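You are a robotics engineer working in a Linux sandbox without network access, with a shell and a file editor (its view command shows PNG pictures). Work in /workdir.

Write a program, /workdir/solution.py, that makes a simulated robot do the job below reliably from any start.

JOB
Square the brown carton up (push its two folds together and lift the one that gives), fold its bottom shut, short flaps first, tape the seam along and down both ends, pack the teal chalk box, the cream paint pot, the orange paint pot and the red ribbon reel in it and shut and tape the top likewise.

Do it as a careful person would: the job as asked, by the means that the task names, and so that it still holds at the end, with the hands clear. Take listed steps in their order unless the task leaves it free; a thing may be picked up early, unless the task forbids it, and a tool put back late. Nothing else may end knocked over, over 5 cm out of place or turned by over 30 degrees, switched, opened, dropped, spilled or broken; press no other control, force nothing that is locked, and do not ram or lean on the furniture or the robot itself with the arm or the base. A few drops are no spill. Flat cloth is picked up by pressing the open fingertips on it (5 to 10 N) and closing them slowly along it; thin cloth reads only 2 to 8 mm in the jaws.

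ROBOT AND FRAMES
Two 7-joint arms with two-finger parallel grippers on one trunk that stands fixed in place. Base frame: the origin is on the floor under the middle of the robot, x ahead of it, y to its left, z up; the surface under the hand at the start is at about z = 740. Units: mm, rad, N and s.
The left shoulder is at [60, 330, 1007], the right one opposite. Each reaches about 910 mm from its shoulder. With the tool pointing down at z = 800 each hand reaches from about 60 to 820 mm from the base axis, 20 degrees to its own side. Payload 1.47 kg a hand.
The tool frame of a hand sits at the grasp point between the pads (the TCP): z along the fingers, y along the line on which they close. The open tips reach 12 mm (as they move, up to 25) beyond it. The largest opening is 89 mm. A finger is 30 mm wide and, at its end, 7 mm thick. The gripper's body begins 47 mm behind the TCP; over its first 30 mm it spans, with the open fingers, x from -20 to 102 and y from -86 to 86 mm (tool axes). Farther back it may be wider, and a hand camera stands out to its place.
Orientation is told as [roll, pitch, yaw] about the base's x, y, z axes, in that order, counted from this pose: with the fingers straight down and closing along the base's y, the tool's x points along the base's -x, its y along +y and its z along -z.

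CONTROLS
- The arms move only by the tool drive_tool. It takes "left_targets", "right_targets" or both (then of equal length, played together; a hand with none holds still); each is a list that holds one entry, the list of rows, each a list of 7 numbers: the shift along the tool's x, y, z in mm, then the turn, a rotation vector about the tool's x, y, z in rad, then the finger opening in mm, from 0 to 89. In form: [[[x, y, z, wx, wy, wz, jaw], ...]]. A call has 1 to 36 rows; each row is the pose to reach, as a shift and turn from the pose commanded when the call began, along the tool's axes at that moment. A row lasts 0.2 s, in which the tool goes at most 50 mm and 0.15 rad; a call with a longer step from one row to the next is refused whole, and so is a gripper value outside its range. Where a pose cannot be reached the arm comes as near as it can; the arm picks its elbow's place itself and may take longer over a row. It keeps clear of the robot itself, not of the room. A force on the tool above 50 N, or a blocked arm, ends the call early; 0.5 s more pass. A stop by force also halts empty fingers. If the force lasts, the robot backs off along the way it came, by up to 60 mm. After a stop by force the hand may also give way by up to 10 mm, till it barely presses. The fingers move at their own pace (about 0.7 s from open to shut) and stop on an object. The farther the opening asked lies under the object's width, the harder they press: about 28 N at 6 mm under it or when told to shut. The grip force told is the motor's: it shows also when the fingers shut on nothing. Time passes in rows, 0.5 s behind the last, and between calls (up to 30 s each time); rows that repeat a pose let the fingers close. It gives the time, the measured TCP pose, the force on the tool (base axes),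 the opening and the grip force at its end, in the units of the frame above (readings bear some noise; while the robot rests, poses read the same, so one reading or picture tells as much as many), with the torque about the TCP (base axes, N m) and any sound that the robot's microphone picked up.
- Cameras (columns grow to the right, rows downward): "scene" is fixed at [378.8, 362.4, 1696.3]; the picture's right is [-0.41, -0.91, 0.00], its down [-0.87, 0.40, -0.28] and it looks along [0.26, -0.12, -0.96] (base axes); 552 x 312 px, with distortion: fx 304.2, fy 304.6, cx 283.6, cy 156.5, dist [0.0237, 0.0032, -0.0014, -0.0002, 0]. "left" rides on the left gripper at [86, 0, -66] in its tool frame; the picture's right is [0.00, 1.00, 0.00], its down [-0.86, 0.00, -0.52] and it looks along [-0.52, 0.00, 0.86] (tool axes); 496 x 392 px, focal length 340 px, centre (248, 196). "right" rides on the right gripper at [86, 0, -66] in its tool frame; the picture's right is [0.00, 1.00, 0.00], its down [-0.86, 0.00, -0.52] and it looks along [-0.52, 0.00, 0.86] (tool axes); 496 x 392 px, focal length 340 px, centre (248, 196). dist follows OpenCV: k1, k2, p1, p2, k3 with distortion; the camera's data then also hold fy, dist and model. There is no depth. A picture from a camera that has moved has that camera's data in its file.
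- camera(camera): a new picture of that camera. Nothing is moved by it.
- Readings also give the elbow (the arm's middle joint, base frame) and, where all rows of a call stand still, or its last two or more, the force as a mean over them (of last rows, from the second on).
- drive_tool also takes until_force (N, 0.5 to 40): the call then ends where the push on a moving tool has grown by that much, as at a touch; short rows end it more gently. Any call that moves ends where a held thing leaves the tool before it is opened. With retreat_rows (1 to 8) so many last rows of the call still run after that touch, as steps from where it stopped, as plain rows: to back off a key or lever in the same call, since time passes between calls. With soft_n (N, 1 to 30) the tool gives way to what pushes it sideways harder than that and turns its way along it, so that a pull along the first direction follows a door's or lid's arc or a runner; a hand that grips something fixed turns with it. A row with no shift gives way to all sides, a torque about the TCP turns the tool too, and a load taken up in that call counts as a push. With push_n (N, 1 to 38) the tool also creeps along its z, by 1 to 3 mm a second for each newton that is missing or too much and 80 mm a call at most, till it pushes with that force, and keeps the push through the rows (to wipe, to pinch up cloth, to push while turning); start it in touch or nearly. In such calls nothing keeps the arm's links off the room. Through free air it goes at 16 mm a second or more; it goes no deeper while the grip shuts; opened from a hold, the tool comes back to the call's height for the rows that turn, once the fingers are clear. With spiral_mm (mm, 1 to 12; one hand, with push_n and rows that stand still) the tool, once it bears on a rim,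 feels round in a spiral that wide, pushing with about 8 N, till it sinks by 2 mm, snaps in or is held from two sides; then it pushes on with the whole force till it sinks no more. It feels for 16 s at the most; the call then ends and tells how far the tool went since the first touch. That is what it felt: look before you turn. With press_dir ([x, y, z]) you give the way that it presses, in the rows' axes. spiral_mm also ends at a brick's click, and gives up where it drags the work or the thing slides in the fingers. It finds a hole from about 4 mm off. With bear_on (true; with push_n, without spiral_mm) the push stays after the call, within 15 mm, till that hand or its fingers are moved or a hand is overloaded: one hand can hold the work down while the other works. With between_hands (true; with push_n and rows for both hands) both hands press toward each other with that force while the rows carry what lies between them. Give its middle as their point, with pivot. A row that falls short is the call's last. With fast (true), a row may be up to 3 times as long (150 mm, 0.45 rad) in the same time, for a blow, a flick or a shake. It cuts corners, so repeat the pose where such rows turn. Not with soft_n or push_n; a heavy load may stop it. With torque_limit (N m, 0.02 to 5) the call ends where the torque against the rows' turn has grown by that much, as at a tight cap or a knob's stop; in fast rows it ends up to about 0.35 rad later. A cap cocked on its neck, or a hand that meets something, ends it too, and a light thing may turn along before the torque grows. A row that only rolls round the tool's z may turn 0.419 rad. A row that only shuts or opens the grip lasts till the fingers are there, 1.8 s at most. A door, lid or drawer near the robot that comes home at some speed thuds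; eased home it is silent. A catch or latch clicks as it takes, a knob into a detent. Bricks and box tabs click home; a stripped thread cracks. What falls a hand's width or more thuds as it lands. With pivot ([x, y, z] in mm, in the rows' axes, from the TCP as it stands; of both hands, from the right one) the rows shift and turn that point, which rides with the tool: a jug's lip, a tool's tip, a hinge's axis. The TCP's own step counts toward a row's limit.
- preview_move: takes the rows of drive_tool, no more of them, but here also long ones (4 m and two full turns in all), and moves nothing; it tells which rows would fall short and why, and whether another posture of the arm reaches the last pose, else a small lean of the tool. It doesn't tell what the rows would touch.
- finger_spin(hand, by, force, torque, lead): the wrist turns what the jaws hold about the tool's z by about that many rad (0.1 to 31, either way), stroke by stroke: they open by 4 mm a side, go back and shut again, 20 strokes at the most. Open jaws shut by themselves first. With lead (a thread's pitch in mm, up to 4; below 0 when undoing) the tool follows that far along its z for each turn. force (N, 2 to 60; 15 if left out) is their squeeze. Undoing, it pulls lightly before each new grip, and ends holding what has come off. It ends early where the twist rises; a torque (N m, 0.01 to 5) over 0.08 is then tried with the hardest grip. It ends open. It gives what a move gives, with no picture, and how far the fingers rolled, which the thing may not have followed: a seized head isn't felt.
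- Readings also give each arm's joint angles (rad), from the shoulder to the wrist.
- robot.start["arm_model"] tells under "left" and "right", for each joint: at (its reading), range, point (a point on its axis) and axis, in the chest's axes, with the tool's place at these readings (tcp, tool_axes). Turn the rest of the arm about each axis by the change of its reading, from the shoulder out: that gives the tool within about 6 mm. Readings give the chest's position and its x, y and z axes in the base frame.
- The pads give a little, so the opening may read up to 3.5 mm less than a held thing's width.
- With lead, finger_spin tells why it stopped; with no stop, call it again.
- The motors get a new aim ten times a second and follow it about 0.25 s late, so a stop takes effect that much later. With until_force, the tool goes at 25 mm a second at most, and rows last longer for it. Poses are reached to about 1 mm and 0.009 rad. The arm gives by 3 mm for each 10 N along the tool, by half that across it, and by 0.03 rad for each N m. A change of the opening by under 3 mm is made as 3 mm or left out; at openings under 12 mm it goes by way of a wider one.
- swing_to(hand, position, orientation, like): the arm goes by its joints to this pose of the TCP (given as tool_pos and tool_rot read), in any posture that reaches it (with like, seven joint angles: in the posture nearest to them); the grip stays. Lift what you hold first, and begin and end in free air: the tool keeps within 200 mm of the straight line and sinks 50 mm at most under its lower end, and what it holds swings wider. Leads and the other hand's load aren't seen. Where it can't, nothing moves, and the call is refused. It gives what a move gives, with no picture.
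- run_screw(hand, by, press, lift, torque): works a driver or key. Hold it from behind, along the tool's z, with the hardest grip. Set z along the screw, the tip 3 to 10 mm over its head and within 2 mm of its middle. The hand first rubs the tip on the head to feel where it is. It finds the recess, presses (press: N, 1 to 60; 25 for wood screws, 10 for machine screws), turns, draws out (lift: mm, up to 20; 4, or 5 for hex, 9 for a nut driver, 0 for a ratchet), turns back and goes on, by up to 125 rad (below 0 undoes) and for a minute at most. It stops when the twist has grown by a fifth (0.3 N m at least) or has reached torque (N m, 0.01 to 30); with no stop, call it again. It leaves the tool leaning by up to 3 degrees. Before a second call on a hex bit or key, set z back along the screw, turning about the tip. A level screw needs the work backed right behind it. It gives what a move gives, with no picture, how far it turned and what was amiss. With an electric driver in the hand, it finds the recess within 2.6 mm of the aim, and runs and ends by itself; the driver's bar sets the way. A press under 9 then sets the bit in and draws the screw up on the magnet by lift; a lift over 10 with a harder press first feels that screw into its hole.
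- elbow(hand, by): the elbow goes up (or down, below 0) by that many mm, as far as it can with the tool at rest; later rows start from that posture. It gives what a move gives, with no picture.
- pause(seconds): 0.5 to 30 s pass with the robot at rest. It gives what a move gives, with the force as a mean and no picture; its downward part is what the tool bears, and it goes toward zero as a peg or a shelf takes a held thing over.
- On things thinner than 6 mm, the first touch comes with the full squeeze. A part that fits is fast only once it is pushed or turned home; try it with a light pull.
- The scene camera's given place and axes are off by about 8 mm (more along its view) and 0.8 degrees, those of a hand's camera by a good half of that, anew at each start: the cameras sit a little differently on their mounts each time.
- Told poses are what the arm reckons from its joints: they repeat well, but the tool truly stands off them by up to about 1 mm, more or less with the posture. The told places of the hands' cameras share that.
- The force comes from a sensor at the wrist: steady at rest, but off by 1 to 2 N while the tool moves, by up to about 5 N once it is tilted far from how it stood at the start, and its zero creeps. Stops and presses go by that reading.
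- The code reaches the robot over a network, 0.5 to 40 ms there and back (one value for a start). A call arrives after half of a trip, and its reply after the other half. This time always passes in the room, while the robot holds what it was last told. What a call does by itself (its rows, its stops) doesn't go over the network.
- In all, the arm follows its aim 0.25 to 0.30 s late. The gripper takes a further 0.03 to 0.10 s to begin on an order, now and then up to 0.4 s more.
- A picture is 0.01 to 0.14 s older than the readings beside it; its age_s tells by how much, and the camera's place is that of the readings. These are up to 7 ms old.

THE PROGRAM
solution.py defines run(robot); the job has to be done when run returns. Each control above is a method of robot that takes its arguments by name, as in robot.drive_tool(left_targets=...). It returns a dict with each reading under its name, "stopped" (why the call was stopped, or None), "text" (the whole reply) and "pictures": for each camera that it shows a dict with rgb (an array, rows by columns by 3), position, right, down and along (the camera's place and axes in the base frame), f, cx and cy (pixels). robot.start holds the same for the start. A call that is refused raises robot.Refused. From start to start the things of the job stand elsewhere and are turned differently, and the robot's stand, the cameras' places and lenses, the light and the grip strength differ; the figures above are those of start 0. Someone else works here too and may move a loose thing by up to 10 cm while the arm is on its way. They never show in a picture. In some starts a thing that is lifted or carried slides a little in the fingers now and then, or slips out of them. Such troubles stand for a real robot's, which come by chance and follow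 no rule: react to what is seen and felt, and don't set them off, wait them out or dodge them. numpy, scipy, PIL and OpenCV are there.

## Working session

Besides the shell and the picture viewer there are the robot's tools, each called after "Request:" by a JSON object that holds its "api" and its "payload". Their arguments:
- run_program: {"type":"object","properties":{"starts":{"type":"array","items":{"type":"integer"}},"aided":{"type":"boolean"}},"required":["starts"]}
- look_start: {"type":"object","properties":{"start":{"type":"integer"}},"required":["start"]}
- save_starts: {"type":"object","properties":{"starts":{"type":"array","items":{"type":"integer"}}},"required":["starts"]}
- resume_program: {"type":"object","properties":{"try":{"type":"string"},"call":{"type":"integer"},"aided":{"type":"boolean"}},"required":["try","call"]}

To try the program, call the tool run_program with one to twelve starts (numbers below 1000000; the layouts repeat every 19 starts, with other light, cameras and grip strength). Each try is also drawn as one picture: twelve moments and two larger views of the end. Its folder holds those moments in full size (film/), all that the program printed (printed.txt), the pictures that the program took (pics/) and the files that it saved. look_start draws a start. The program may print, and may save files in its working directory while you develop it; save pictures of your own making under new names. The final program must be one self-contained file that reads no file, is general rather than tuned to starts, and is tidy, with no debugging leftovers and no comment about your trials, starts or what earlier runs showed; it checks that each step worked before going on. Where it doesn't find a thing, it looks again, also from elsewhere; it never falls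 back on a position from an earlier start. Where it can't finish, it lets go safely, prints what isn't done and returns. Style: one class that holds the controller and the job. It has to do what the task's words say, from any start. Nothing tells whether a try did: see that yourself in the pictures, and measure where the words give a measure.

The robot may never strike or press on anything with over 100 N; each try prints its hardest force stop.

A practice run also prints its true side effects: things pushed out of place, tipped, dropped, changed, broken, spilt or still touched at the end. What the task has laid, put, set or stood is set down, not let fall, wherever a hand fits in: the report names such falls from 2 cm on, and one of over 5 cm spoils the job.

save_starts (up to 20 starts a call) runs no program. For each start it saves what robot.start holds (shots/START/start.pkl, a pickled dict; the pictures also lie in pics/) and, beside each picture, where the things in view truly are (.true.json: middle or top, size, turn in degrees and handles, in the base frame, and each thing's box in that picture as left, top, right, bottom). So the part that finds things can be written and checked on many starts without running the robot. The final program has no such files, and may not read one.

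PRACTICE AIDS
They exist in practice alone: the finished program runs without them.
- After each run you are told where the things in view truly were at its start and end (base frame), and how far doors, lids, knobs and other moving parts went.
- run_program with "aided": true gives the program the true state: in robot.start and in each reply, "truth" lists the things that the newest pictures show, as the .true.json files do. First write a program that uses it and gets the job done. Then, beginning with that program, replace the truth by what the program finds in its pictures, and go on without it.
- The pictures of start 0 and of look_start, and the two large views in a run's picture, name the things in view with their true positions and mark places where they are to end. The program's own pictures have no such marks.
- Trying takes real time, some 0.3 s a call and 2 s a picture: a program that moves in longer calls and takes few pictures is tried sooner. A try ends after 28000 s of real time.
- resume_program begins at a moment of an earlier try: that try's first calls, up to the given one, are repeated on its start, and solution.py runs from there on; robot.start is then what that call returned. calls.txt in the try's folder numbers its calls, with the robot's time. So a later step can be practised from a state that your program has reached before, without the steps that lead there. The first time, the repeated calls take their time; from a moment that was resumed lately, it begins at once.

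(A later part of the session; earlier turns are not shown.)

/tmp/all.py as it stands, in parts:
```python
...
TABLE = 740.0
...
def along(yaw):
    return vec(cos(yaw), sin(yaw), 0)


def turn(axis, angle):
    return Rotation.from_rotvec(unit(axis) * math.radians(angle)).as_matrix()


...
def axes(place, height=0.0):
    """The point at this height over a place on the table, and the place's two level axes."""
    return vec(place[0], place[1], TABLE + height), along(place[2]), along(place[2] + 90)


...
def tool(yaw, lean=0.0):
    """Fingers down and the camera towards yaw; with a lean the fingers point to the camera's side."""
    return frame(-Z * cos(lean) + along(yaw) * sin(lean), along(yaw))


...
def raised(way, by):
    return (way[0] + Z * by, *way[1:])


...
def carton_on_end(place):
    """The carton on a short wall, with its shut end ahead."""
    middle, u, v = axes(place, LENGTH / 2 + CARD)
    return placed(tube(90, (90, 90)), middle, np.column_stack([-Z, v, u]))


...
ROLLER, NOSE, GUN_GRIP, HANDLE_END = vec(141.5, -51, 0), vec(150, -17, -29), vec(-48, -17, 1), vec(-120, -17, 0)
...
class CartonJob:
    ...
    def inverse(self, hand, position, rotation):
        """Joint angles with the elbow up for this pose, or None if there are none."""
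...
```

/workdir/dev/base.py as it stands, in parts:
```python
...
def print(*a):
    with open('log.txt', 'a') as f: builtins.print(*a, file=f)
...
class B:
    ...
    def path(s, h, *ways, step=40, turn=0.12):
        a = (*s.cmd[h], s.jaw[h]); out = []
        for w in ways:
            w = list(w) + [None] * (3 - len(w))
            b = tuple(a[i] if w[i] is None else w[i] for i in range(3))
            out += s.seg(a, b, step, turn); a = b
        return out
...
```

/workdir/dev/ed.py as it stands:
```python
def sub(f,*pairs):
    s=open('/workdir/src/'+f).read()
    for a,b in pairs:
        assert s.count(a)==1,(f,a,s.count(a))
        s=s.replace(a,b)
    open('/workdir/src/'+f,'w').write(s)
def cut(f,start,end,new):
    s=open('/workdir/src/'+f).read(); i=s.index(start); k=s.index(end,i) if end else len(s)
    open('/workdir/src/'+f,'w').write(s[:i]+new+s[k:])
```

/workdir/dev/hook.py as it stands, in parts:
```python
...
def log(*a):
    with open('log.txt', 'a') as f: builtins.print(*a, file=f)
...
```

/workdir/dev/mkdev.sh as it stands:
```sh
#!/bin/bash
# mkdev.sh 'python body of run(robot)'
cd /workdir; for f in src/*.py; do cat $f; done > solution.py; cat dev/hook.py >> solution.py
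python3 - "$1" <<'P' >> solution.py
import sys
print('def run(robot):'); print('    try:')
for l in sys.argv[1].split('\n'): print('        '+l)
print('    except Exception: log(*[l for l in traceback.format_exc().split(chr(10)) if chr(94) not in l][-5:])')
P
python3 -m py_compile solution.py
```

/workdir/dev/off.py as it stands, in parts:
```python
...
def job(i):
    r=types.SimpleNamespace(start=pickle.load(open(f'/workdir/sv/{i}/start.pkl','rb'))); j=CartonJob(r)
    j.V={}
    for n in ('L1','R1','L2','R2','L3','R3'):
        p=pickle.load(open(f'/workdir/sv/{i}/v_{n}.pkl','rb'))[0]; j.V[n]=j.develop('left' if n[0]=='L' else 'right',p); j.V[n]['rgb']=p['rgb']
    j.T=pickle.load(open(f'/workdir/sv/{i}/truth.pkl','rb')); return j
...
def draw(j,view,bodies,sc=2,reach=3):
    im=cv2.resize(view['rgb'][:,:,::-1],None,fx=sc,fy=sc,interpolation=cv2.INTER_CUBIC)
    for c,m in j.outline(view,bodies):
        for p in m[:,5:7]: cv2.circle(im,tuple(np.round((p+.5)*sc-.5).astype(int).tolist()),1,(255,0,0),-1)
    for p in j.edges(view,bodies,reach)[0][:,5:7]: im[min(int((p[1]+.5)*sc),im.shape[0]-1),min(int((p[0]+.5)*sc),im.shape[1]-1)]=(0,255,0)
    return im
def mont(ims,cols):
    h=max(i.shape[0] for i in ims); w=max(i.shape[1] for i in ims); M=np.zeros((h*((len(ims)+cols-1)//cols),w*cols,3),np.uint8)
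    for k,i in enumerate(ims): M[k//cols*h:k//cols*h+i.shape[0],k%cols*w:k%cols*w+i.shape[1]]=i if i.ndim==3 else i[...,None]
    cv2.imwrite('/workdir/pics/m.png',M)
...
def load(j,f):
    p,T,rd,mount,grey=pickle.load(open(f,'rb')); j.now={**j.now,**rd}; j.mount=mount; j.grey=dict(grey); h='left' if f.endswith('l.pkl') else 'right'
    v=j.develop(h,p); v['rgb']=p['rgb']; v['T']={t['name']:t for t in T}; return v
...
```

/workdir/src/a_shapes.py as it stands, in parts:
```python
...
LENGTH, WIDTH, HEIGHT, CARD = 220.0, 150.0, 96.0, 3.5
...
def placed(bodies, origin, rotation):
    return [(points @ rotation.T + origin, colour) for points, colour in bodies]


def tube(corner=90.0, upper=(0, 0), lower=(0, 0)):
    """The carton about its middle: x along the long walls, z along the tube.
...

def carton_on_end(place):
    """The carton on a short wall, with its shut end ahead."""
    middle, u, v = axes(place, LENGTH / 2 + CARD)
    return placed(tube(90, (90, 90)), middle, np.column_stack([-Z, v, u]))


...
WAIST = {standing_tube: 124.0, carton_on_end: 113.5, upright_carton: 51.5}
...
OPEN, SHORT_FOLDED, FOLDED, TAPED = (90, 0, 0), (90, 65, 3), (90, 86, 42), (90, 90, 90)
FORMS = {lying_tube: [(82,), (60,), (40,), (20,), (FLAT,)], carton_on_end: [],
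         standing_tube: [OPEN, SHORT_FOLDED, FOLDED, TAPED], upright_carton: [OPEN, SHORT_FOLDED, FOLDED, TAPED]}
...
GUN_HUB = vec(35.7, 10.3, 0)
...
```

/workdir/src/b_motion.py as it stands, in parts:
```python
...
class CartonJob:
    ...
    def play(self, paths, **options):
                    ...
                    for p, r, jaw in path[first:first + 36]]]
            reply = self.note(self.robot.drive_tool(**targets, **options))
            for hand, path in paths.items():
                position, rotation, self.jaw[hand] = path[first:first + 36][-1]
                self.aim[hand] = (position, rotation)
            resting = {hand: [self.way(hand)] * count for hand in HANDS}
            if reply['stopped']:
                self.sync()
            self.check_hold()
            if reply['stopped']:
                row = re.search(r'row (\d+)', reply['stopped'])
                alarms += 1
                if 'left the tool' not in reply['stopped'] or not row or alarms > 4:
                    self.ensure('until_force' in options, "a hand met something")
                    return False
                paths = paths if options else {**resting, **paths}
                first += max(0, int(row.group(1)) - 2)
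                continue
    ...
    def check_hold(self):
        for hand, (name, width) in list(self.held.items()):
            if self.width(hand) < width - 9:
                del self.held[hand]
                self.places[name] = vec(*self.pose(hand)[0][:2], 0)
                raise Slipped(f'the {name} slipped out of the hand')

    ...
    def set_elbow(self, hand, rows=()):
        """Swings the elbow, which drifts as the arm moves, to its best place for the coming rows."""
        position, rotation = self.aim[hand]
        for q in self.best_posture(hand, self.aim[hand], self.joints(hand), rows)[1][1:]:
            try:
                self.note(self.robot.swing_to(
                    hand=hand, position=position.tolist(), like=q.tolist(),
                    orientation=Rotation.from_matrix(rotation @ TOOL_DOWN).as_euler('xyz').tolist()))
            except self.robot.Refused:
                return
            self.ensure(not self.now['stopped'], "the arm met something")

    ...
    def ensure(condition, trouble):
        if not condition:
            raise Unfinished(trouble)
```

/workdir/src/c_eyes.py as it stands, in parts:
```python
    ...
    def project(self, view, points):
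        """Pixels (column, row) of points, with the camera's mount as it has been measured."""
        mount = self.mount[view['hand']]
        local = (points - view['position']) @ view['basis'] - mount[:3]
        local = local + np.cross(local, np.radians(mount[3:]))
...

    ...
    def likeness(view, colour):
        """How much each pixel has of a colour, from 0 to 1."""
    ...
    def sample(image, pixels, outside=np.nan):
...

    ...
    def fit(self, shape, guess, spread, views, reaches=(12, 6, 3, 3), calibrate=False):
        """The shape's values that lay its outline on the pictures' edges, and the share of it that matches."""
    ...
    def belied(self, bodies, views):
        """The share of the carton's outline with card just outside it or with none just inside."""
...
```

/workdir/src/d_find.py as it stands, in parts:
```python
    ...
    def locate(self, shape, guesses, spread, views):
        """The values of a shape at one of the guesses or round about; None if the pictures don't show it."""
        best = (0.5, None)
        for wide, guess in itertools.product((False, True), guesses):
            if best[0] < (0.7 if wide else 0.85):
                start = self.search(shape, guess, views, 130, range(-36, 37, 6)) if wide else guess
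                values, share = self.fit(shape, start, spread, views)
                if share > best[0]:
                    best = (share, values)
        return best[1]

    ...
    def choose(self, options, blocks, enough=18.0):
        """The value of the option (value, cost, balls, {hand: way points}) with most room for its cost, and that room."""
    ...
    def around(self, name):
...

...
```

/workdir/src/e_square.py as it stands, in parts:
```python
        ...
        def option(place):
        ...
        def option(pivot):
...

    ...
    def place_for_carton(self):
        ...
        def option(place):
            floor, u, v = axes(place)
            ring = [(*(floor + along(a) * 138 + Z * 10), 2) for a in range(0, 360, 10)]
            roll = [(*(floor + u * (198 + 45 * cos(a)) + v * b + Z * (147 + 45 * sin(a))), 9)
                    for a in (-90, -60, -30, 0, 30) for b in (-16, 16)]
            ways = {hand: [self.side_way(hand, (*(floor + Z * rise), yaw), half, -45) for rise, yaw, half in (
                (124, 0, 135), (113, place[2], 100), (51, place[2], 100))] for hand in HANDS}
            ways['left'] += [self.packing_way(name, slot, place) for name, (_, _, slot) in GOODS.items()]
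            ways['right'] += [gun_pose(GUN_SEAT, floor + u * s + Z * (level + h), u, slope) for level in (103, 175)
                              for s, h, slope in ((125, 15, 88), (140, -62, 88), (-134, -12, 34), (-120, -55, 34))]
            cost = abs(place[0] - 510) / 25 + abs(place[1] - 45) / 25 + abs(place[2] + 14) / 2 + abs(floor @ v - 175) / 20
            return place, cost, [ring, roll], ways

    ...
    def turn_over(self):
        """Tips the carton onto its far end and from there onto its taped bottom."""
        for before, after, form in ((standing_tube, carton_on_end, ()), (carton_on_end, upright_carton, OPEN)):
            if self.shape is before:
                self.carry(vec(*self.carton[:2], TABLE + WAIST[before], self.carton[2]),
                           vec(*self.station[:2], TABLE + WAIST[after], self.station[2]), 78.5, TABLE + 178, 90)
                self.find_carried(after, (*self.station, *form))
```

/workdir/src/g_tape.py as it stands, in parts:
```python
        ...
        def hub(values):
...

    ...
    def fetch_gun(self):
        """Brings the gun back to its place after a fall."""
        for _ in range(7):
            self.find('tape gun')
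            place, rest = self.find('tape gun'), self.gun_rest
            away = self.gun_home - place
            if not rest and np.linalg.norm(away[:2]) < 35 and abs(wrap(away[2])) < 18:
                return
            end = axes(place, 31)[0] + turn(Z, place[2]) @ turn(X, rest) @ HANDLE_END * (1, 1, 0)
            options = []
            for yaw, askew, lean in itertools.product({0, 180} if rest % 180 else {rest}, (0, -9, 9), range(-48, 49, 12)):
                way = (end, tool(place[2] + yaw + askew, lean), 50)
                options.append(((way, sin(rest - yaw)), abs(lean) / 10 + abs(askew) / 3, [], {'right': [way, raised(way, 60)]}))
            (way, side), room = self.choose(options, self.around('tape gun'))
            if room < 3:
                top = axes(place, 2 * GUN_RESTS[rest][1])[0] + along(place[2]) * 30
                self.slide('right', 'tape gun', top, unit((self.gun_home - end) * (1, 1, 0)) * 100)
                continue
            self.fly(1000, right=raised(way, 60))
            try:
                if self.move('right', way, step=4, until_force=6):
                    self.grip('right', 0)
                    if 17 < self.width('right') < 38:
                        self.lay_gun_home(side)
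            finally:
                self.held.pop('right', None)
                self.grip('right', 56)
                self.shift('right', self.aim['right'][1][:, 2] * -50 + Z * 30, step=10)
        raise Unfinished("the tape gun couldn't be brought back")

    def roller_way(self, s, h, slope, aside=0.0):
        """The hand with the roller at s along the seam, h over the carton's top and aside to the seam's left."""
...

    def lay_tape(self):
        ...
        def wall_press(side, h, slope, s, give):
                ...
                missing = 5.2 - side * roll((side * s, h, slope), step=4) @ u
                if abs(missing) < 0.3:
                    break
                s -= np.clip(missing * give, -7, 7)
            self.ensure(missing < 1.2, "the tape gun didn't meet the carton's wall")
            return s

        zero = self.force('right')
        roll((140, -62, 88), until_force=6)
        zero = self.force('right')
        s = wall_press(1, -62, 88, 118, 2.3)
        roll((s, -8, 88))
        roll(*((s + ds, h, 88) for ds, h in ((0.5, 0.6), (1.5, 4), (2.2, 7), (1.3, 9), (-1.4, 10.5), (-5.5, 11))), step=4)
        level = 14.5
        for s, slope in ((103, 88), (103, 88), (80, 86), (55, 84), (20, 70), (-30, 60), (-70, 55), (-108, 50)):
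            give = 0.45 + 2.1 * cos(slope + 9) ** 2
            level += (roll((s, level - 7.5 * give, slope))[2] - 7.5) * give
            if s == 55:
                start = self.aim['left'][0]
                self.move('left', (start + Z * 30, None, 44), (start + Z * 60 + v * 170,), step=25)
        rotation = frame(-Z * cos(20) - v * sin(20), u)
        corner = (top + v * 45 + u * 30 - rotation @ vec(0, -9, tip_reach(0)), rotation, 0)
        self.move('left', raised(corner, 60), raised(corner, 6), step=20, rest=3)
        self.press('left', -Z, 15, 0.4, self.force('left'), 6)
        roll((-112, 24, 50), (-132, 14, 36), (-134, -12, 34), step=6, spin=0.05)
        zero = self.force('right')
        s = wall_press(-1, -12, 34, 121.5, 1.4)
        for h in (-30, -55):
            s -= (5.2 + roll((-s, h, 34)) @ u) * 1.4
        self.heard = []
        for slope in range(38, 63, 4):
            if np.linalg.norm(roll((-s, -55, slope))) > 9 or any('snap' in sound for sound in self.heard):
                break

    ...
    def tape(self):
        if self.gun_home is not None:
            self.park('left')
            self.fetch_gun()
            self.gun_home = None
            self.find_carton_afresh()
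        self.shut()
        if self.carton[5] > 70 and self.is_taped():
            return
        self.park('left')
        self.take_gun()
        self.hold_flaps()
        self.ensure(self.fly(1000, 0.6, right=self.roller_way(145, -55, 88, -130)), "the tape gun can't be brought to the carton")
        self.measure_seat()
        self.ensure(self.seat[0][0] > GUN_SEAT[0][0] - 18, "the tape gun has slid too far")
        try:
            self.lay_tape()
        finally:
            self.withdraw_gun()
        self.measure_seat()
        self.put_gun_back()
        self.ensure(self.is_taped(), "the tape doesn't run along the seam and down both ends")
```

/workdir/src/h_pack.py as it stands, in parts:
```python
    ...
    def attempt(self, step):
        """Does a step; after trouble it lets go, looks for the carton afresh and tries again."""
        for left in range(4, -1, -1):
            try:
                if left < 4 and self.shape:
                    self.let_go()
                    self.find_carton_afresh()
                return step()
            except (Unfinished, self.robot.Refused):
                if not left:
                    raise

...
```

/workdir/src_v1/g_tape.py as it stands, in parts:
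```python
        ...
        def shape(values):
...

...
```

```bash
cd /workdir; sed -n '414,420p' runs/072_start33/calls.txt | cut -c1-260; sed -n '202,208p' runs/072_start37/calls.txt | cut -c1-200; sed -n '215,219p' runs/072_start19/calls.txt | cut -c1-200;  grep -E "^#(4[5-9][0-9]|5[0-9][0-9]) " runs/072_start19/log.txt | sed 's/ [a-z][BTW]=[-0-9]*//g; s/array//g; s/  */ /g' | cut -c1-130 | grep -v "check_carton\|find_carton" | tail -14
```

```text
414 1004.0 s drive_tool
415 1004.0 s camera
416 1009.4 s drive_tool
417 1010.8 s drive_tool
418 1011.9 s drive_tool
419 1014.1 s drive_tool
420 1019.0 s drive_tool
202 476.1 s drive_tool
203 482.4 s drive_tool
204 483.4 s drive_tool
205 484.9 s drive_tool
206 487.5 s drive_tool
207 494.3 s drive_tool
208 495.9 s drive_tool
215 494.5 s drive_tool
216 494.5 s camera
217 496.0 s swing_to
218 503.8 s drive_tool
219 509.2 s drive_tool
#505 let_go
#511 find tape gun [ 602.9 -285.4 20. ] tap[2 2 0] 0 (([ 601, -287, 769]), 20.0, 0)
#513 find tape gun [ 602.5 -285.4 20.1] tap[2 2 0] 0 (([ 601, -287, 769]), 20.0, 0)
#513 fetch_gun 0 (([ 601, -287, 769]), 20.0, 0) C[490 -29 790] y166 
#516 shut OK
#527 take_gun [ 602.2 -286. 19.9] 43.8 [-54.3 -17.6 6.6]
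#535 hold_flaps C[490 -29 790] y166 t90
#538 measure_seat [-56.4 -17. 8. ] 45.2 1.00 true 44.1 [-54. -16.7 7.4] [ 3 3 -2 18 10 9 14]
#569 lay_tape ..r ..sr r ..r r .rr rr r r ........r .r rsr ..s q1=0.7
#574 measure_seat [-56.7 -17. 8. ] 46.1 1.00 true 44.9 [-54.2 -17.5 6.8] [ 5 -3 -2 23 8 8 16]
#580 put_gun_back (([ 603, -286, 769]), 20.0, 0)
#586 is_taped [1.0, 1.0, 1.0]
#586 tape OK
#586 let_go
```

```bash
cd /workdir/dev; cat > t24.py <<'E'
from off import *
j=job(14); d=pickle.load(open('/workdir/runs/072_start33/s_415.pkl','rb')); d['shape']=globals()[d['shape']]; d.pop('fit',0); j.__dict__.update(d)
place=j.places['tape gun']; rest=0
end = axes(place, 31)[0] + turn(Z, place[2]) @ turn(X, rest) @ HANDLE_END * (1, 1, 0); print(end,j.gun_home,j.carton)
for lean in range(-48,49,12):
    way=(end,tool(place[2],lean),50); print(lean,j.choose([(1,0,[],{'right':[way,raised(way,60)]})],j.around('tape gun'))[1],j.inverse('right',*way[:2]))
ims=[load(j,f'/workdir/runs/072_start33/v_{n}r.pkl')['rgb'][:,:,::-1] for n in (415,)]
mont(ims,1)
E
python3 t24.py; ls /workdir/runs/072_start33/film | tail -3
```

```text
[ 370.5 -401.7  771. ] [ 482.7 -294.5   30.2] [442.8  59.7 -14.5  89.2  90.  102.2]
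-48 17.646173440164034 [ 0.   0.5 -0.   2.1 -0.3  1.3 -0.2]
-36 14.197012718928136 [-0.   0.3 -0.   2.3 -0.3  1.1 -0.3]
-24 10.177525932611786 [-0.1  0.2 -0.   2.5 -0.3  0.9 -0.3]
-12 5.763383941414588 [-0.2  0.  -0.   2.6 -0.2  0.6 -0.5]
0 1.14750593175512 [-0.2 -0.1 -0.   2.8  0.   0.4 -0.7]
12 -3.4683720779043483 [-0.2 -0.1 -0.   2.9  0.6  0.2 -1.2]
24 -7.882514069101546 [-0.1 -0.1 -0.1  2.9  1.5  0.2 -2.1]
36 -11.902000855417896 [-0.3 -0.1 -0.   2.9  1.8  0.4 -2.5]
48 -15.351161576653794 [-0.5 -0.  -0.   2.9  1.9  0.7 -2.8]
09_1112s.png
10_1376s.png
11_1543s.png
```

```bash
cd /workdir; grep -E "^#(2[4-9][0-9]|3[0-9][0-9]) " runs/072_start19/log.txt | sed 's/ [a-z][BT]=[-0-9]*//g; s/array//g; s/  */ /g' | cut -c1-170 | head -24; ls runs/072_start19/v_2[89]* | tr '\n' ' '
```

```text
#240 find tape gun [ 620.9 -256.5 35.1] tap[1 2 0] 0 (([ 620, -258, 769]), 35.0, 0)
#242 find tape gun [ 621.1 -256.3 35.1] tap[1 2 0] 0 (([ 620, -258, 769]), 35.0, 0)
#242 fetch_gun 0 (([ 620, -258, 769]), 35.0, 0) C[514 29 864] y-3 t
#245 find_carton standing_tube [517. 107.3 -3.5 91.2 90. 110. ] [0.11, 0.07, 0.09, 0.11, 0.09, 0.74] C[514 29 864] y-3 t90 lW=92
#248 check_carton 0.00
#256 carry True [-1 1 2 18 4 13 13] [ 1 -2 3 22 5 9 19] swings 10
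#259 find_carton standing_tube [510.8 45.7 -14.5 91.5 90. 111.1] [0.75] C[494 -31 864] y-14 t90 lW=92
#259 shut OK
#262 find_carton standing_tube [510.7 46.3 -14.5 91.5 90. 93.1] [0.73, 0.57] C[494 -31 864] y-14 t90 lW=92
#265 is_taped [1.0, 1.0, 1.0]
#265 tape OK
#269 check_carton 0.03
#278 carry True [ 2 5 0 13 4 18 15] [ 0 4 2 16 6 16 21] swings 11
#295 find_carton RAISED Unfinished("the carton isn't as it should be") 0.39 0.03 C[493 -30 853] y-104 t92 lW=92
#295 let_go
#306 find_carton RAISED Unfinished("the carton isn't as it should be") 0.40 0.03 C[493 -30 853] y-104 t92 lW=92
#320 find_carton RAISED Unfinished("the carton isn't as it should be") 0.06 0.03 C[493 -30 853] y-104 t92 lW=92
#320 let_go
#339 find_carton RAISED Unfinished("the carton isn't as it should be") 0.38 0.03 C[493 -30 853] y-104 t92 lW=92
#350 find_carton RAISED Unfinished("the carton isn't as it should be") 0.06 0.03 C[493 -30 853] y-104 t92 lW=92
#350 let_go
#362 find_carton RAISED Unfinished("the carton isn't as it should be") 0.35 0.03 C[493 -30 853] y-104 t92 lW=92
#376 find_carton RAISED Unfinished("the carton isn't as it should be") 0.05 0.03 C[493 -30 853] y-104 t92 lW=92
#376 let_go
runs/072_start19/v_280l.pkl runs/072_start19/v_281r.pkl runs/072_start19/v_283l.pkl runs/072_start19/v_284r.pkl runs/072_start19/v_294l.pkl runs/072_start19/v_295r.pkl runs/072_start19/v_299l.pkl 
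```

```bash
cd /workdir; grep -E "^#(3[7-9][0-9]) " runs/072_start19/log.txt | sed 's/ [a-z][BT]=[-0-9]*//g; s/array//g; s/  */ /g' | cut -c1-150 | sed -n 3,6p; cd dev; cat > t24.py <<'E'
from off import *
j=job(0); ims=[]
V=[load(j,f'/workdir/runs/072_start19/v_{n}.pkl') for n in ('280l','281r')]
print({k[12:]:(t['centre'],t.get('now')) for k,t in V[0]['T'].items() if 'wall' in k})
p,s=j.fit(carton_on_end,(511,45,-14),(15,15,6),V); print(p,s)
for v in V: ims+=[draw(j,v,carton_on_end(p),1),(j.likeness(v,'card')*255).astype(np.uint8)]
mont(ims[::2]+ims[1::2],2)
E
python3 t24.py
```

```text
#379 find_carton carton_on_end [511.9 47.6 -14.1] [0.5, 0.5] C[493 -30 853] y-104 t92 lW=92
#382 check_carton 0.09
#391 carry True [ 1 5 0 15 4 16 15] [ 5 4 -4 17 8 16 19] swings 46
#394 find_carton upright_carton [512.3 45.1 -14.2 87.7 0.5 3.6] [0.76] C[490 -30 790] y166 t90 lW=92
{' left wall': ([513.0, 48.0, 965.0], 91.8), ' back wall': ([530.0, 119.0, 854.0], 88.2)}
[511.7  48.1 -14.3] 0.48148148148148145
```

View /workdir/pics/m.png

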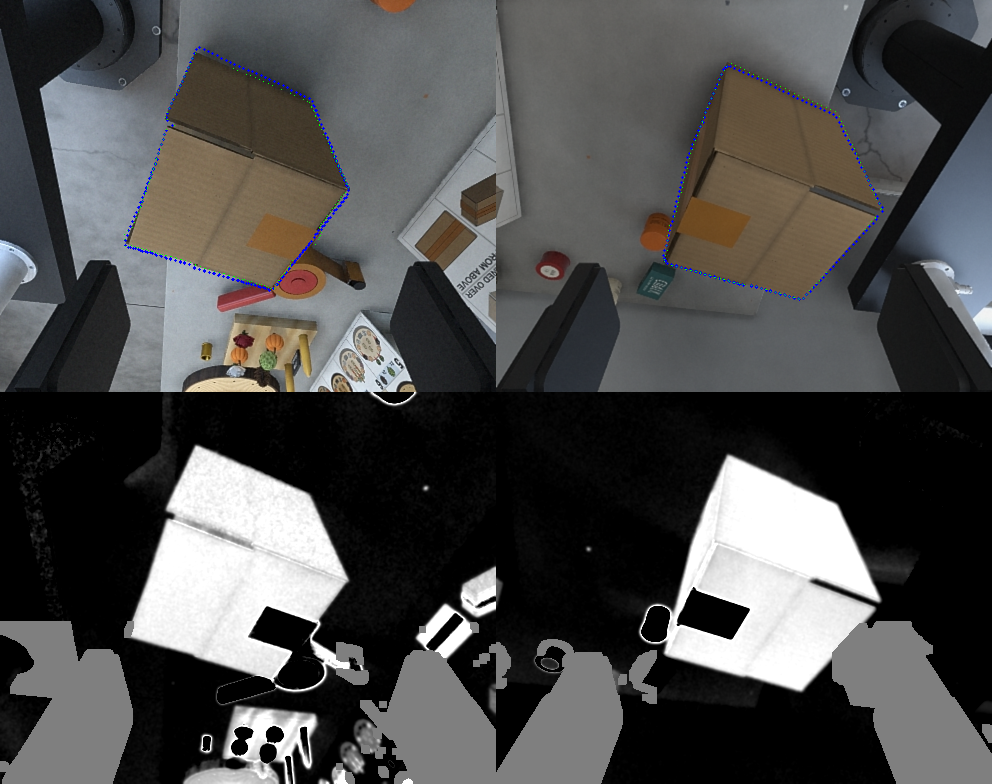

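```bash
cd /workdir; cat > /tmp/e.py <<'E'
import sys; sys.path.insert(0,'/workdir/dev')
from ed import *
sub('a_shapes.py',('''def carton_on_end(place):
    """The carton on a short wall, with its shut end ahead."""
    middle, u, v = axes(place, LENGTH / 2 + CARD)
    return placed(tube(90, (90, 90)), middle, np.column_stack([-Z, v, u]))''','''def carton_on_end(values):
    """The carton on a short wall with its shut end ahead, at (x, y, yaw, corner angle)."""
    middle, u, v = axes(values, LENGTH / 2 + CARD)
    return placed(tube(values[3], (90, 90)), middle, np.column_stack([-Z, v, u]) @ turn(Z, 90 - values[3]))'''),
("carton_on_end: [],","carton_on_end: [(90,)],"))
sub('e_square.py',("(standing_tube, carton_on_end, ())","(standing_tube, carton_on_end, (90,))"))
sub('d_find.py',("""        best = (0.5, None)
        for wide""","""        best = (0.36, None)
        for wide"""),
("""                if share > best[0]:
                    best = (share, values)
""","""                best = max(best, (share - self.belied(shape(values), views), values), key=lambda option: option[0])
"""))
sub('g_tape.py',("""            (way, side), room = self.choose(options, self.around('tape gun'))
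""","""            hub = axes(place)[0] + along(place[2]) * GUN_HUB[0]
            roll = (*hub[:2], 0, 0, 0, 60, TABLE + (112 if rest % 180 else 60))
            (way, side), room = self.choose(options, self.around('tape gun') + [roll])
"""),("if room < 3:","if room < 0:"))
sub('h_pack.py',("for left in range(4, -1, -1):","for left in range(7, -1, -1):"),("if left < 4 and","if left < 7 and"))
E
python3 /tmp/e.py; cd dev; cat > t28.py <<'E'
from off import *
ims=[]
for r in sys.argv[1:]:
    j=job(int(r.split('start')[1])%19); r='/workdir/runs/'+r
    for n in [int(l.split()[0][1:]) for l in open(r+'/log.txt') if ' is_taped' in l]:
        st=pickle.load(open(r+f'/s_{n:03d}.pkl','rb')); top,u,v=axes(st['carton'],WAIST[globals()[st['shape']]]+51.5); o=[]
        for f,side in ((f'/v_{n-1:03d}l.pkl',-1),(f'/v_{n:03d}r.pkl',1)):
            V=load(j,r+f); hs=np.arange(4,104); P=top+u*side*113.5-np.outer(hs,Z)
            like=j.sample(j.likeness(V,'orange'),j.project(V,P),0)>.6; o.append(int(hs[np.argmin(like[3:])+3]) if not like[3:].all() else 104)
            G=top+u*side*113.5-Z*(np.arange(-10,115,.5)[:,None,None])+v*np.arange(-45,45,.5)[None,:,None]
            ims.append(cv2.remap(V['rgb'][:,:,::-1],j.project(V,G).astype(np.float32),None,cv2.INTER_CUBIC))
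        print(r[-7:],st['shape'],'near,far',o)
mont(ims,8)
E
python3 t28.py 072_start21 072_start27 072_start31 072_start37
```

```text
start21 standing_tube near,far [63, 63]
start21 upright_carton near,far [101, 101]
start27 standing_tube near,far [63, 64]
start27 upright_carton near,far [101, 102]
start31 standing_tube near,far [62, 63]
start31 upright_carton near,far [97, 101]
start37 standing_tube near,far [63, 64]
start37 upright_carton near,far [101, 102]
```

View /workdir/pics/m.png

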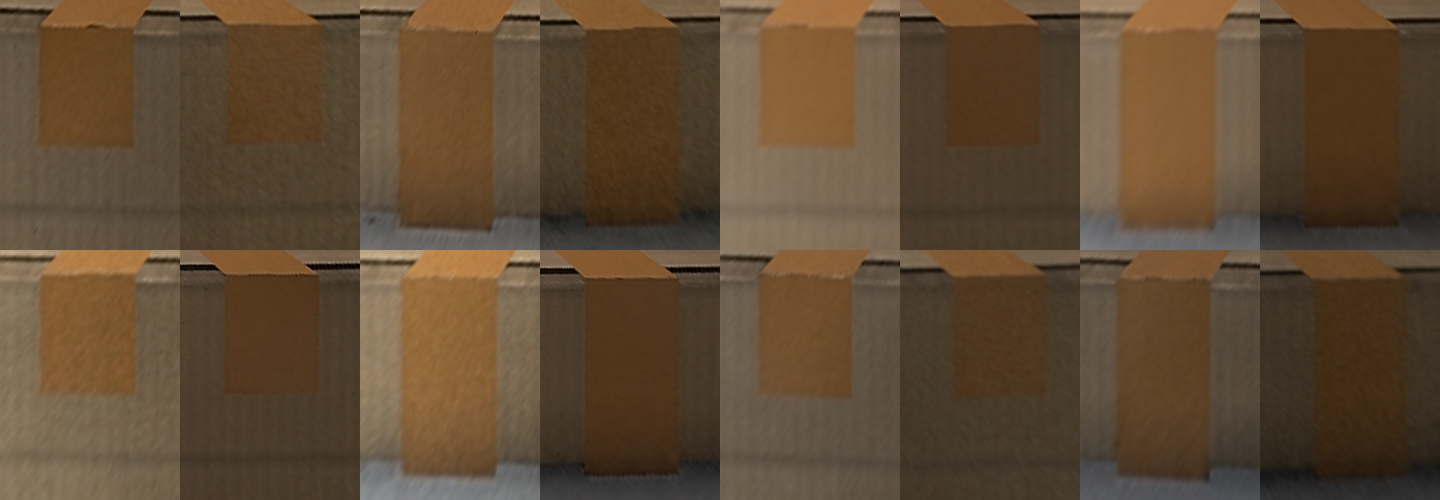

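```bash
cd /workdir; cat > /tmp/e.py <<'E'
import sys; sys.path.insert(0,'/workdir/dev')
from ed import *
sub('g_tape.py',("roll((140, -62, 88), until_force=6)","roll((140, -49, 88), until_force=6)"),("wall_press(1, -62, 88","wall_press(1, -49, 88"),
("for h in (-30, -55):","for h in (-26, -42):"),("roll((-s, -55, slope))","roll((-s, -42, slope))"),("self.roller_way(145, -55, 88, -130)","self.roller_way(145, -45, 88, -130)"))
sub('e_square.py',("(140, -62, 88), (-134, -12, 34), (-120, -55, 34)","(140, -49, 88), (-134, -12, 34), (-120, -42, 34)"))
sub('b_motion.py',("""            self.ensure(not self.now['stopped'], "the arm met something")""","""            self.check_hold()
            self.ensure(not self.now['stopped'], "the arm met something")"""))
E
python3 /tmp/e.py
dev/mkdev.sh "j=Dev(robot); prefix(j); drops(j,[('out',.55),('back',1),('out',1),('back',.7)])"
```

```text
(no output)
```

Request:
{"api": "run_program", "payload": {"starts": [20,36,33,27,28], "aided": true}}

```text
start 20: the program ran to its end; ended at 1198 s after 735 calls; force stops 0; side effects: none; picture: runs/073_start20/film.png
truly, at the start (base frame, mm): brown carton middle [499.0, 70.0, 742.0], turned -94.0 degrees; teal chalk box middle [579.0, 355.0, 752.0], turned 55.0 degrees; brown carton inside top [457.0, 73.0, 819.0], turned -94.0 degrees; cream paint pot middle [490.0, 285.0, 767.0], turned 79.0 degrees; orange paint pot middle [388.0, 333.0, 767.0], turned 154.0 degrees; red ribbon reel middle [592.0, 251.0, 755.0], turned 109.0 degrees; brown carton back wall middle [487.0, -80.0, 751.0], turned to 178.0 degrees (shut 90.0, open 0.0); brown carton back top flap middle [573.0, -86.0, 751.0], turned to 0.0 degrees (shut 90.0, open 0.0); brown carton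 front top flap middle [585.0, 63.0, 742.0], turned to -0.0 degrees (shut 90.0, open 0.0); brown carton left wall middle [502.0, 105.0, 748.0], turned to 2.0 degrees (shut 90.0, open 0.0); brown carton left top flap middle [584.0, 98.0, 748.0], turned to 0.0 degrees (shut 90.0, open 0.0); brown carton right wall middle [484.0, -115.0, 744.0], turned to 2.0 degrees (shut 90.0, open 0.0); brown carton back bottom flap middle [401.0, -73.0, 751.0], turned to 0.0 degrees (shut 90.0, open 0.0); brown carton right top flap middle [567.0, -121.0, 744.0], turned to -0.0 degrees (shut 90.0, open 0.0); brown carton front bottom flap middle [413.0, 76.0, 742.0], turned to -0.0 degrees (shut 90.0, open 0.0); brown carton left bottom flap middle [420.0, 111.0, 748.0], turned to 0.0 degrees (shut 90.0, open 0.0)
truly, at the end (base frame, mm): brown carton middle [428.0, 12.0, 864.0], turned -10.0 degrees; orange paint pot middle [388.0, 333.0, 767.0], turned 154.0 degrees; brown carton back bottom flap middle [450.0, 139.0, 941.0], turned to 40.7 degrees (shut 90.0, open 0.0); brown carton left bottom flap middle [368.0, 100.0, 910.0], turned to 86.8 degrees (shut 90.0, open 0.0); brown carton left wall middle [330.0, 107.0, 864.0], turned to 89.6 degrees (shut 90.0, open 0.0); brown carton back wall middle [454.0, 163.0, 864.0], turned to 90.4 degrees (shut 90.0, open 0.0); brown carton front bottom flap middle [432.0, 39.0, 938.0], turned to 46.4 degrees (shut 90.0, open 0.0); brown carton right bottom flap middle [513.0, 76.0, 911.0], turned to 86.3 degrees (shut 90.0, open 0.0); brown carton left top flap middle [330.0, 107.0, 782.0], turned to 0.0 degrees (shut 90.0, open 0.0); brown carton back top flap middle [454.0, 163.0, 778.0], turned to 0.1 degrees (shut 90.0, open 0.0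); brown carton right wall middle [551.0, 69.0, 864.0], turned to 89.6 degrees (shut 90.0, open 0.0); brown carton front top flap middle [428.0, 13.0, 778.0], turned to 1.2 degrees (shut 90.0, open 0.0); brown carton right top flap middle [551.0, 69.0, 782.0], turned to 0.1 degrees (shut 90.0, open 0.0)
truly, parts that move: brown carton back wall turns from 90 (shut) to 0 (open) degrees: 178 at the start, 45 to 178 on the way, 90.4 at the end; brown carton back top flap turns from 90 (shut) to 0 (open) degrees: 0 at the start, 0 to 1.3 on the way, 0.1 at the end; brown carton front top flap turns from 90 (shut) to 0 (open) degrees: -0 at the start, -0.9 to 1.2 on the way, 1.2 at the end; brown carton left wall turns from 90 (shut) to 0 (open) degrees: 2 at the start, 2 to 135 on the way, 89.6 at the end; brown carton left top flap turns from 90 (shut) to 0 (open) degrees: 0 at the start, 0 to 0 on the way, 0 at the end; brown carton right wall turns from 90 (shut) to 0 (open) degrees: 2 at the start, 2 to 135 on the way, 89.6 at the end; brown carton back bottom flap turns from 90 (shut) to 0 (open) degrees: 0 at the start, 0 to 83 on the way, 40.7 at the end; brown carton right top flap turns from 90 (shut) to 0 (open) degrees: -0 at the start, -0 to 0.1 on the way, 0.1 at the end

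start 36: the program ran to its end; ended at 1147 s after 450 calls; force stops 0; side effects: none; picture: runs/073_start36/film.png
truly, at the start (base frame, mm): brown carton middle [622.0, 97.0, 742.0], turned -91.0 degrees; teal chalk box middle [451.0, 262.0, 752.0], turned 90.0 degrees; brown carton inside top [580.0, 98.0, 819.0], turned -91.0 degrees; cream paint pot middle [804.0, 307.0, 767.0], turned -110.0 degrees; orange paint pot middle [450.0, 367.0, 767.0], turned 104.0 degrees; red ribbon reel middle [635.0, 312.0, 755.0], turned -96.0 degrees; brown carton back bottom flap middle [532.0, -51.0, 751.0], turned to 0.0 degrees (shut 90.0, open 0.0); brown carton back wall middle [618.0, -53.0, 751.0], turned to 178.0 degrees (shut 90.0, open 0.0); brown carton left bottom flap middle [540.0, 134.0, 748.0], turned to 0.0 degrees (shut 90.0, open 0.0); brown carton front bottom flap middle [535.0, 99.0, 742.0], turned to -0.0 degrees (shut 90.0, open 0.0); brown carton left wall middle [623.0, 132.0, 748.0], turned to 2.0 degrees (shut 90.0, open 0.0); red tape gun middle [619.0, -274.0, 769.0], turned 17.0 degrees
truly, at the end (base frame, mm): brown carton middle [492.0, -30.0, 864.0], turned -14.0 degrees; teal chalk box middle [451.0, 262.0, 752.0], turned 90.0 degrees; brown carton inside top [510.0, 45.0, 906.0], turned -14.0 degrees; cream paint pot middle [804.0, 307.0, 767.0], turned -110.0 degrees; orange paint pot middle [450.0, 367.0, 767.0], turned 104.0 degrees; red ribbon reel middle [635.0, 312.0, 755.0], turned -96.0 degrees; brown carton back bottom flap middle [522.0, 96.0, 941.0], turned to 40.8 degrees (shut 90.0, open 0.0); brown carton front bottom flap middle [498.0, -4.0, 940.0], turned to 43.4 degrees (shut 90.0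, open 0.0); brown carton right bottom flap middle [581.0, 28.0, 911.0], turned to 86.2 degrees (shut 90.0, open 0.0); brown carton left bottom flap middle [438.0, 62.0, 911.0], turned to 86.3 degrees (shut 90.0, open 0.0); brown carton back wall middle [528.0, 120.0, 864.0], turned to 90.1 degrees (shut 90.0, open 0.0); brown carton right wall middle [618.0, 19.0, 864.0], turned to 89.9 degrees (shut 90.0, open 0.0); brown carton left wall middle [401.0, 71.0, 864.0], turned to 89.9 degrees (shut 90.0, open 0.0); brown carton front top flap middle [492.0, -29.0, 778.0], turned to 0.6 degrees (shut 90.0, open 0.0); brown carton back top flap middle [528.0, 120.0, 778.0], turned to 0.4 degrees (shut 90.0, open 0.0); brown carton right top flap middle [618.0, 19.0, 782.0], turned to -0.0 degrees (shut 90.0, open 0.0)
truly, parts that move: brown carton back bottom flap turns from 90 (shut) to 0 (open) degrees: 0 at the start, 0 to 83.1 on the way, 40.8 at the end; brown carton back wall turns from 90 (shut) to 0 (open) degrees: 178 at the start, 45.5 to 178 on the way, 90.1 at the end; brown carton left bottom flap turns from 90 (shut) to 0 (open) degrees: 0 at the start, 0 to 91.2 on the way, 86.3 at the end; brown carton front bottom flap turns from 90 (shut) to 0 (open) degrees: -0 at the start, -1.5 to 83.1 on the way, 43.4 at the end; brown carton left wall turns from 90 (shut) to 0 (open) degrees: 2 at the start, 2 to 134.5 on the way, 89.9 at the end; brown carton back top flap turns from 90 (shut) to 0 (open) degrees: 0 at the start, 0 to 1.6 on the way, 0.4 at the end; brown carton right bottom flap turns from 90 (shut) to 0 (open) degrees: -0 at the start, -0 to 91.5 on the way, 86.2 at the end; brown carton right top flap turns from 90 (shut) to 0 (open) degrees: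 -0 at the start, -0 to -0 on the way, -0 at the end

start 33: the program ran to its end; ended at 966 s after 495 calls; force stops 0; side effects: pressed on wallx- with the arm or base; picture: runs/073_start33/film.png
truly, at the start (base frame, mm): brown carton middle [396.0, 70.0, 742.0], turned -58.0 degrees; teal chalk box middle [463.0, 308.0, 752.0], turned 37.0 degrees; brown carton inside top [361.0, 48.0, 818.0], turned -58.0 degrees; cream paint pot middle [396.0, 430.0, 767.0], turned 81.0 degrees; orange paint pot middle [563.0, 366.0, 767.0], turned 0.0 degrees; red ribbon reel middle [356.0, 346.0, 755.0], turned 35.0 degrees; brown carton left wall middle [378.0, 100.0, 748.0], turned to 2.0 degrees (shut 90.0, open 0.0); brown carton left bottom flap middle [308.0, 56.0, 748.0], turned to 0.0 degrees (shut 90.0, open 0.0); brown carton front bottom flap middle [323.0, 24.0, 742.0], turned to 0.0 degrees (shut 90.0, open 0.0); brown carton left top flap middle [447.0, 144.0, 748.0], turned to 0.0 degrees (shut 90.0, open 0.0); brown carton front top flap middle [469.0, 116.0, 742.0], turned to 0.0 degrees (shut 90.0, open 0.0); brown carton back wall middle [476.0, -56.0, 751.0], turned to 178.0 degrees (shut 90.0, open 0.0); brown carton back bottom flap middle [403.0, -102.0, 751.0], turned to 0.0 degrees (shut 90.0, open 0.0); brown carton back top flap middle [549.0, -10.0, 751.0], turned to 0.0 degrees (shut 90.0, open 0.0)
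truly, at the end (base frame, mm): brown carton middle [429.0, 30.0, 864.0], turned -8.0 degrees; teal chalk box middle [463.0, 308.0, 752.0], turned 37.0 degrees; brown carton inside top [440.0, 106.0, 906.0], turned -8.0 degrees; orange paint pot middle [563.0, 366.0, 767.0], turned 0.0 degrees; brown carton back bottom flap middle [448.0, 158.0, 941.0], turned to 40.9 degrees (shut 90.0, open 0.0); brown carton left bottom flap middle [367.0, 117.0, 911.0], turned to 86.5 degrees (shut 90.0, open 0.0); brown carton left wall middle [330.0, 123.0, 864.0], turned to 89.9 degrees (shut 90.0, open 0.0); brown carton front bottom flap middle [433.0, 57.0, 939.0], turned to 45.3 degrees (shut 90.0, open 0.0); brown carton back wall middle [451.0, 183.0, 864.0], turned to 90.1 degrees (shut 90.0, open 0.0); brown carton right bottom flap middle [513.0, 96.0, 911.0], turned to 86.5 degrees (shut 90.0, open 0.0); brown carton left top flap middle [330.0, 123.0, 782.0], turned to 0.0 degrees (shut 90.0, open 0.0); brown carton back top flap middle [451.0, 182.0, 778.0], turned to 0.7 degrees (shut 90.0, open 0.0); yellow taper candle middle [572.0, -508.0, 807.0], turned -90.0 degrees; red tape gun middle [545.0, -87.0, 767.0], turned -36.0 degrees; orange pumpkin pick middle [500.0, -508.0, 782.0], turned -121.0 degrees; red rose pick middle [425.0, -507.0, 777.0], turned -27.0 degrees
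truly, parts that move: brown carton left wall turns from 90 (shut) to 0 (open) degrees: 2 at the start, 2 to 135 on the way, 89.9 at the end; brown carton left bottom flap turns from 90 (shut) to 0 (open) degrees: 0 at the start, 0 to 91.1 on the way, 86.5 at the end; brown carton front bottom flap turns from 90 (shut) to 0 (open) degrees: 0 at the start, 0 to 85.2 on the way, 45.3 at the end; brown carton left top flap turns from 90 (shut) to 0 (open) degrees: 0 at the start, 0 to 0 on the way, 0 at the end; brown carton front top flap turns from 90 (shut) to 0 (open) degrees: 0 at the start, -0.8 to 1.5 on the way, 1 at the end; brown carton back wall turns from 90 (shut) to 0 (open) degrees: 178 at the start, 45 to 178 on the way, 90.1 at the end; brown carton back bottom flap turns from 90 (shut) to 0 (open) degrees: 0 at the start, 0 to 82.3 on the way, 40.9 at the end; brown carton back top flap turns from 90 (shut) to 0 (open) degrees: 0 at the start, 0 to 1.3 on the way, 0.7 at the end

start 27: the program ran to its end; ended at 1239 s after 514 calls; force stops 1, the hardest at 65 N; side effects: none; picture: runs/073_start27/film.png
truly, at the start (base frame, mm): brown carton middle [588.0, 56.0, 742.0], turned -110.0 degrees; teal chalk box middle [679.0, 376.0, 752.0], turned 40.0 degrees; brown carton inside top [548.0, 71.0, 818.0], turned -110.0 degrees; cream paint pot middle [463.0, 251.0, 767.0], turned -128.0 degrees; orange paint pot middle [546.0, 353.0, 767.0], turned -134.0 degrees; red ribbon reel middle [670.0, 224.0, 755.0], turned -6.0 degrees; brown carton back bottom flap middle [454.0, -54.0, 751.0], turned to 0.0 degrees (shut 90.0, open 0.0); brown carton back wall middle [535.0, -84.0, 751.0], turned to 178.0 degrees (shut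 90.0, open 0.0); brown carton back top flap middle [616.0, -114.0, 751.0], turned to 0.0 degrees (shut 90.0, open 0.0); brown carton front bottom flap middle [507.0, 87.0, 742.0], turned to 0.0 degrees (shut 90.0, open 0.0); brown carton left bottom flap middle [523.0, 118.0, 748.0], turned to 0.0 degrees (shut 90.0, open 0.0); brown carton left wall middle [600.0, 89.0, 748.0], turned to 2.0 degrees (shut 90.0, open 0.0); brown carton front top flap middle [669.0, 26.0, 742.0], turned to 0.0 degrees (shut 90.0, open 0.0); brown carton left top flap middle [677.0, 60.0, 748.0], turned to 0.0 degrees (shut 90.0, open 0.0); red tape gun middle [700.0, -286.0, 769.0], turned 2.0 degrees
truly, at the end (base frame, mm): brown carton middle [492.0, -28.0, 864.0], turned -14.0 degrees; teal chalk box middle [679.0, 376.0, 752.0], turned 40.0 degrees; brown carton inside top [511.0, 46.0, 906.0], turned -14.0 degrees; cream paint pot middle [463.0, 251.0, 767.0], turned -128.0 degrees; orange paint pot middle [546.0, 353.0, 767.0], turned -134.0 degrees; red ribbon reel middle [670.0, 224.0, 755.0], turned -6.0 degrees; brown carton back bottom flap middle [524.0, 96.0, 941.0], turned to 41.0 degrees (shut 90.0, open 0.0); brown carton front bottom flap middle [499.0, -3.0, 940.0], turned to 43.5 degrees (shut 90.0, open 0.0); brown carton left bottom flap middle [440.0, 64.0, 911.0], turned to 86.4 degrees (shut 90.0, open 0.0); brown carton right bottom flap middle [583.0, 28.0, 911.0], turned to 86.2 degrees (shut 90.0, open 0.0); brown carton back wall middle [530.0, 120.0, 864.0], turned to 90.2 degrees (shut 90.0, open 0.0); brown carton left wall middle [403.0, 74.0, 864.0], turned to 89.8 degrees (shut 90.0, open 0.0); brown carton right wall middle [620.0, 19.0, 864.0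], turned to 89.8 degrees (shut 90.0, open 0.0); brown carton back top flap middle [530.0, 120.0, 778.0], turned to 1.4 degrees (shut 90.0, open 0.0); brown carton front top flap middle [492.0, -28.0, 778.0], turned to 0.4 degrees (shut 90.0, open 0.0); brown carton left top flap middle [403.0, 74.0, 782.0], turned to 0.0 degrees (shut 90.0, open 0.0)
truly, parts that move: brown carton back bottom flap turns from 90 (shut) to 0 (open) degrees: 0 at the start, -0.2 to 82.5 on the way, 41 at the end; brown carton back wall turns from 90 (shut) to 0 (open) degrees: 178 at the start, 45 to 178 on the way, 90.2 at the end; brown carton back top flap turns from 90 (shut) to 0 (open) degrees: 0 at the start, 0 to 2.7 on the way, 1.4 at the end; brown carton front bottom flap turns from 90 (shut) to 0 (open) degrees: 0 at the start, -0.1 to 83.5 on the way, 43.5 at the end; brown carton left bottom flap turns from 90 (shut) to 0 (open) degrees: 0 at the start, 0 to 89.5 on the way, 86.4 at the end; brown carton left wall turns from 90 (shut) to 0 (open) degrees: 2 at the start, 2 to 135 on the way, 89.8 at the end; brown carton front top flap turns from 90 (shut) to 0 (open) degrees: 0 at the start, -1.3 to 1.5 on the way, 0.4 at the end; brown carton left top flap turns from 90 (shut) to 0 (open) degrees: 0 at the start, 0 to 0 on the way, 0 at the end

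start 28: the program ran to its end; ended at 792 s after 381 calls; force stops 0; side effects: none; picture: runs/073_start28/film.png
truly, at the start (base frame, mm): brown carton middle [517.0, 126.0, 742.0], turned -73.0 degrees; teal chalk box middle [580.0, 365.0, 752.0], turned -41.0 degrees; brown carton inside top [476.0, 114.0, 818.0], turned -73.0 degrees; cream paint pot middle [493.0, 488.0, 767.0], turned 61.0 degrees; orange paint pot middle [457.0, 347.0, 767.0], turned 48.0 degrees; red ribbon reel middle [688.0, 369.0, 755.0], turned 82.0 degrees; brown carton back bottom flap middle [477.0, -42.0, 751.0], turned to 0.0 degrees (shut 90.0, open 0.0); brown carton back wall middle [560.0, -17.0, 751.0], turned to 178.0 degrees (shut 90.0, open 0.0); brown carton front bottom flap middle [434.0, 102.0, 742.0], turned to 0.0 degrees (shut 90.0, open 0.0); brown carton left bottom flap middle [428.0, 136.0, 748.0], turned to 0.0 degrees (shut 90.0, open 0.0); brown carton left wall middle [507.0, 160.0, 748.0], turned to 2.0 degrees (shut 90.0, open 0.0); brown carton back top flap middle [642.0, 7.0, 751.0], turned to 0.0 degrees (shut 90.0, open 0.0); brown carton front top flap middle [599.0, 151.0, 742.0], turned to 0.0 degrees (shut 90.0, open 0.0); brown carton left top flap middle [586.0, 184.0, 748.0], turned to 0.0 degrees (shut 90.0, open 0.0); red tape gun middle [582.0, -243.0, 769.0], turned 8.0 degrees; carton leaflet middle [846.0, 78.0, 873.0], turned -82.0 degrees
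truly, at the end (base frame, mm): brown carton middle [447.0, 9.0, 864.0], turned -7.0 degrees; teal chalk box middle [580.0, 365.0, 752.0], turned -41.0 degrees; brown carton inside top [457.0, 85.0, 906.0], turned -7.0 degrees; cream paint pot middle [493.0, 488.0, 767.0], turned 61.0 degrees; orange paint pot middle [457.0, 347.0, 767.0], turned 48.0 degrees; red ribbon reel middle [688.0, 369.0, 755.0], turned 82.0 degrees; brown carton right bottom flap middle [530.0, 76.0, 911.0], turned to 86.6 degrees (shut 90.0, open 0.0); brown carton back bottom flap middle [463.0, 137.0, 941.0], turned to 40.6 degrees (shut 90.0, open 0.0); brown carton right wall middle [567.0, 71.0, 864.0], turned to 90.1 degrees (shut 90.0, open 0.0); brown carton left bottom flap middle [383.0, 94.0, 911.0], turned to 86.3 degrees (shut 90.0, open 0.0); carton leaflet middle [846.0, 78.0, 873.0], turned -82.0 degrees; brown carton left wall middle [345.0, 99.0, 864.0], turned to 90.1 degrees (shut 90.0, open 0.0); brown carton back wall middle [466.0, 161.0, 864.0], turned to 89.9 degrees (shut 90.0, open 0.0); brown carton front bottom flap middle [450.0, 35.0, 939.0], turned to 44.7 degrees (shut 90.0, open 0.0); brown carton right top flap middle [567.0, 71.0, 782.0], turned to 0.6 degrees (shut 90.0, open 0.0); brown carton left top flap middle [345.0, 99.0, 782.0], turned to 0.0 degrees (shut 90.0, open 0.0)
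truly, parts that move: brown carton back bottom flap turns from 90 (shut) to 0 (open) degrees: 0 at the start, 0 to 83.4 on the way, 40.6 at the end; brown carton back wall turns from 90 (shut) to 0 (open) degrees: 178 at the start, 45.1 to 178 on the way, 89.9 at the end; brown carton front bottom flap turns from 90 (shut) to 0 (open) degrees: 0 at the start, 0 to 83.4 on the way, 44.7 at the end; brown carton left bottom flap turns from 90 (shut) to 0 (open) degrees: 0 at the start, 0 to 89.5 on the way, 86.3 at the end; brown carton left wall turns from 90 (shut) to 0 (open) degrees: 2 at the start, 2 to 134.9 on the way, 90.1 at the end; brown carton back top flap turns from 90 (shut) to 0 (open) degrees: 0 at the start, -0.1 to 1.6 on the way, -0 at the end; brown carton front top flap turns from 90 (shut) to 0 (open) degrees: 0 at the start, -0.7 to 1.2 on the way, 1.1 at the end; brown carton left top flap turns from 90 (shut) to 0 (open) degrees: 0 at the start, 0 to 0 on the way, 0 at the end
```

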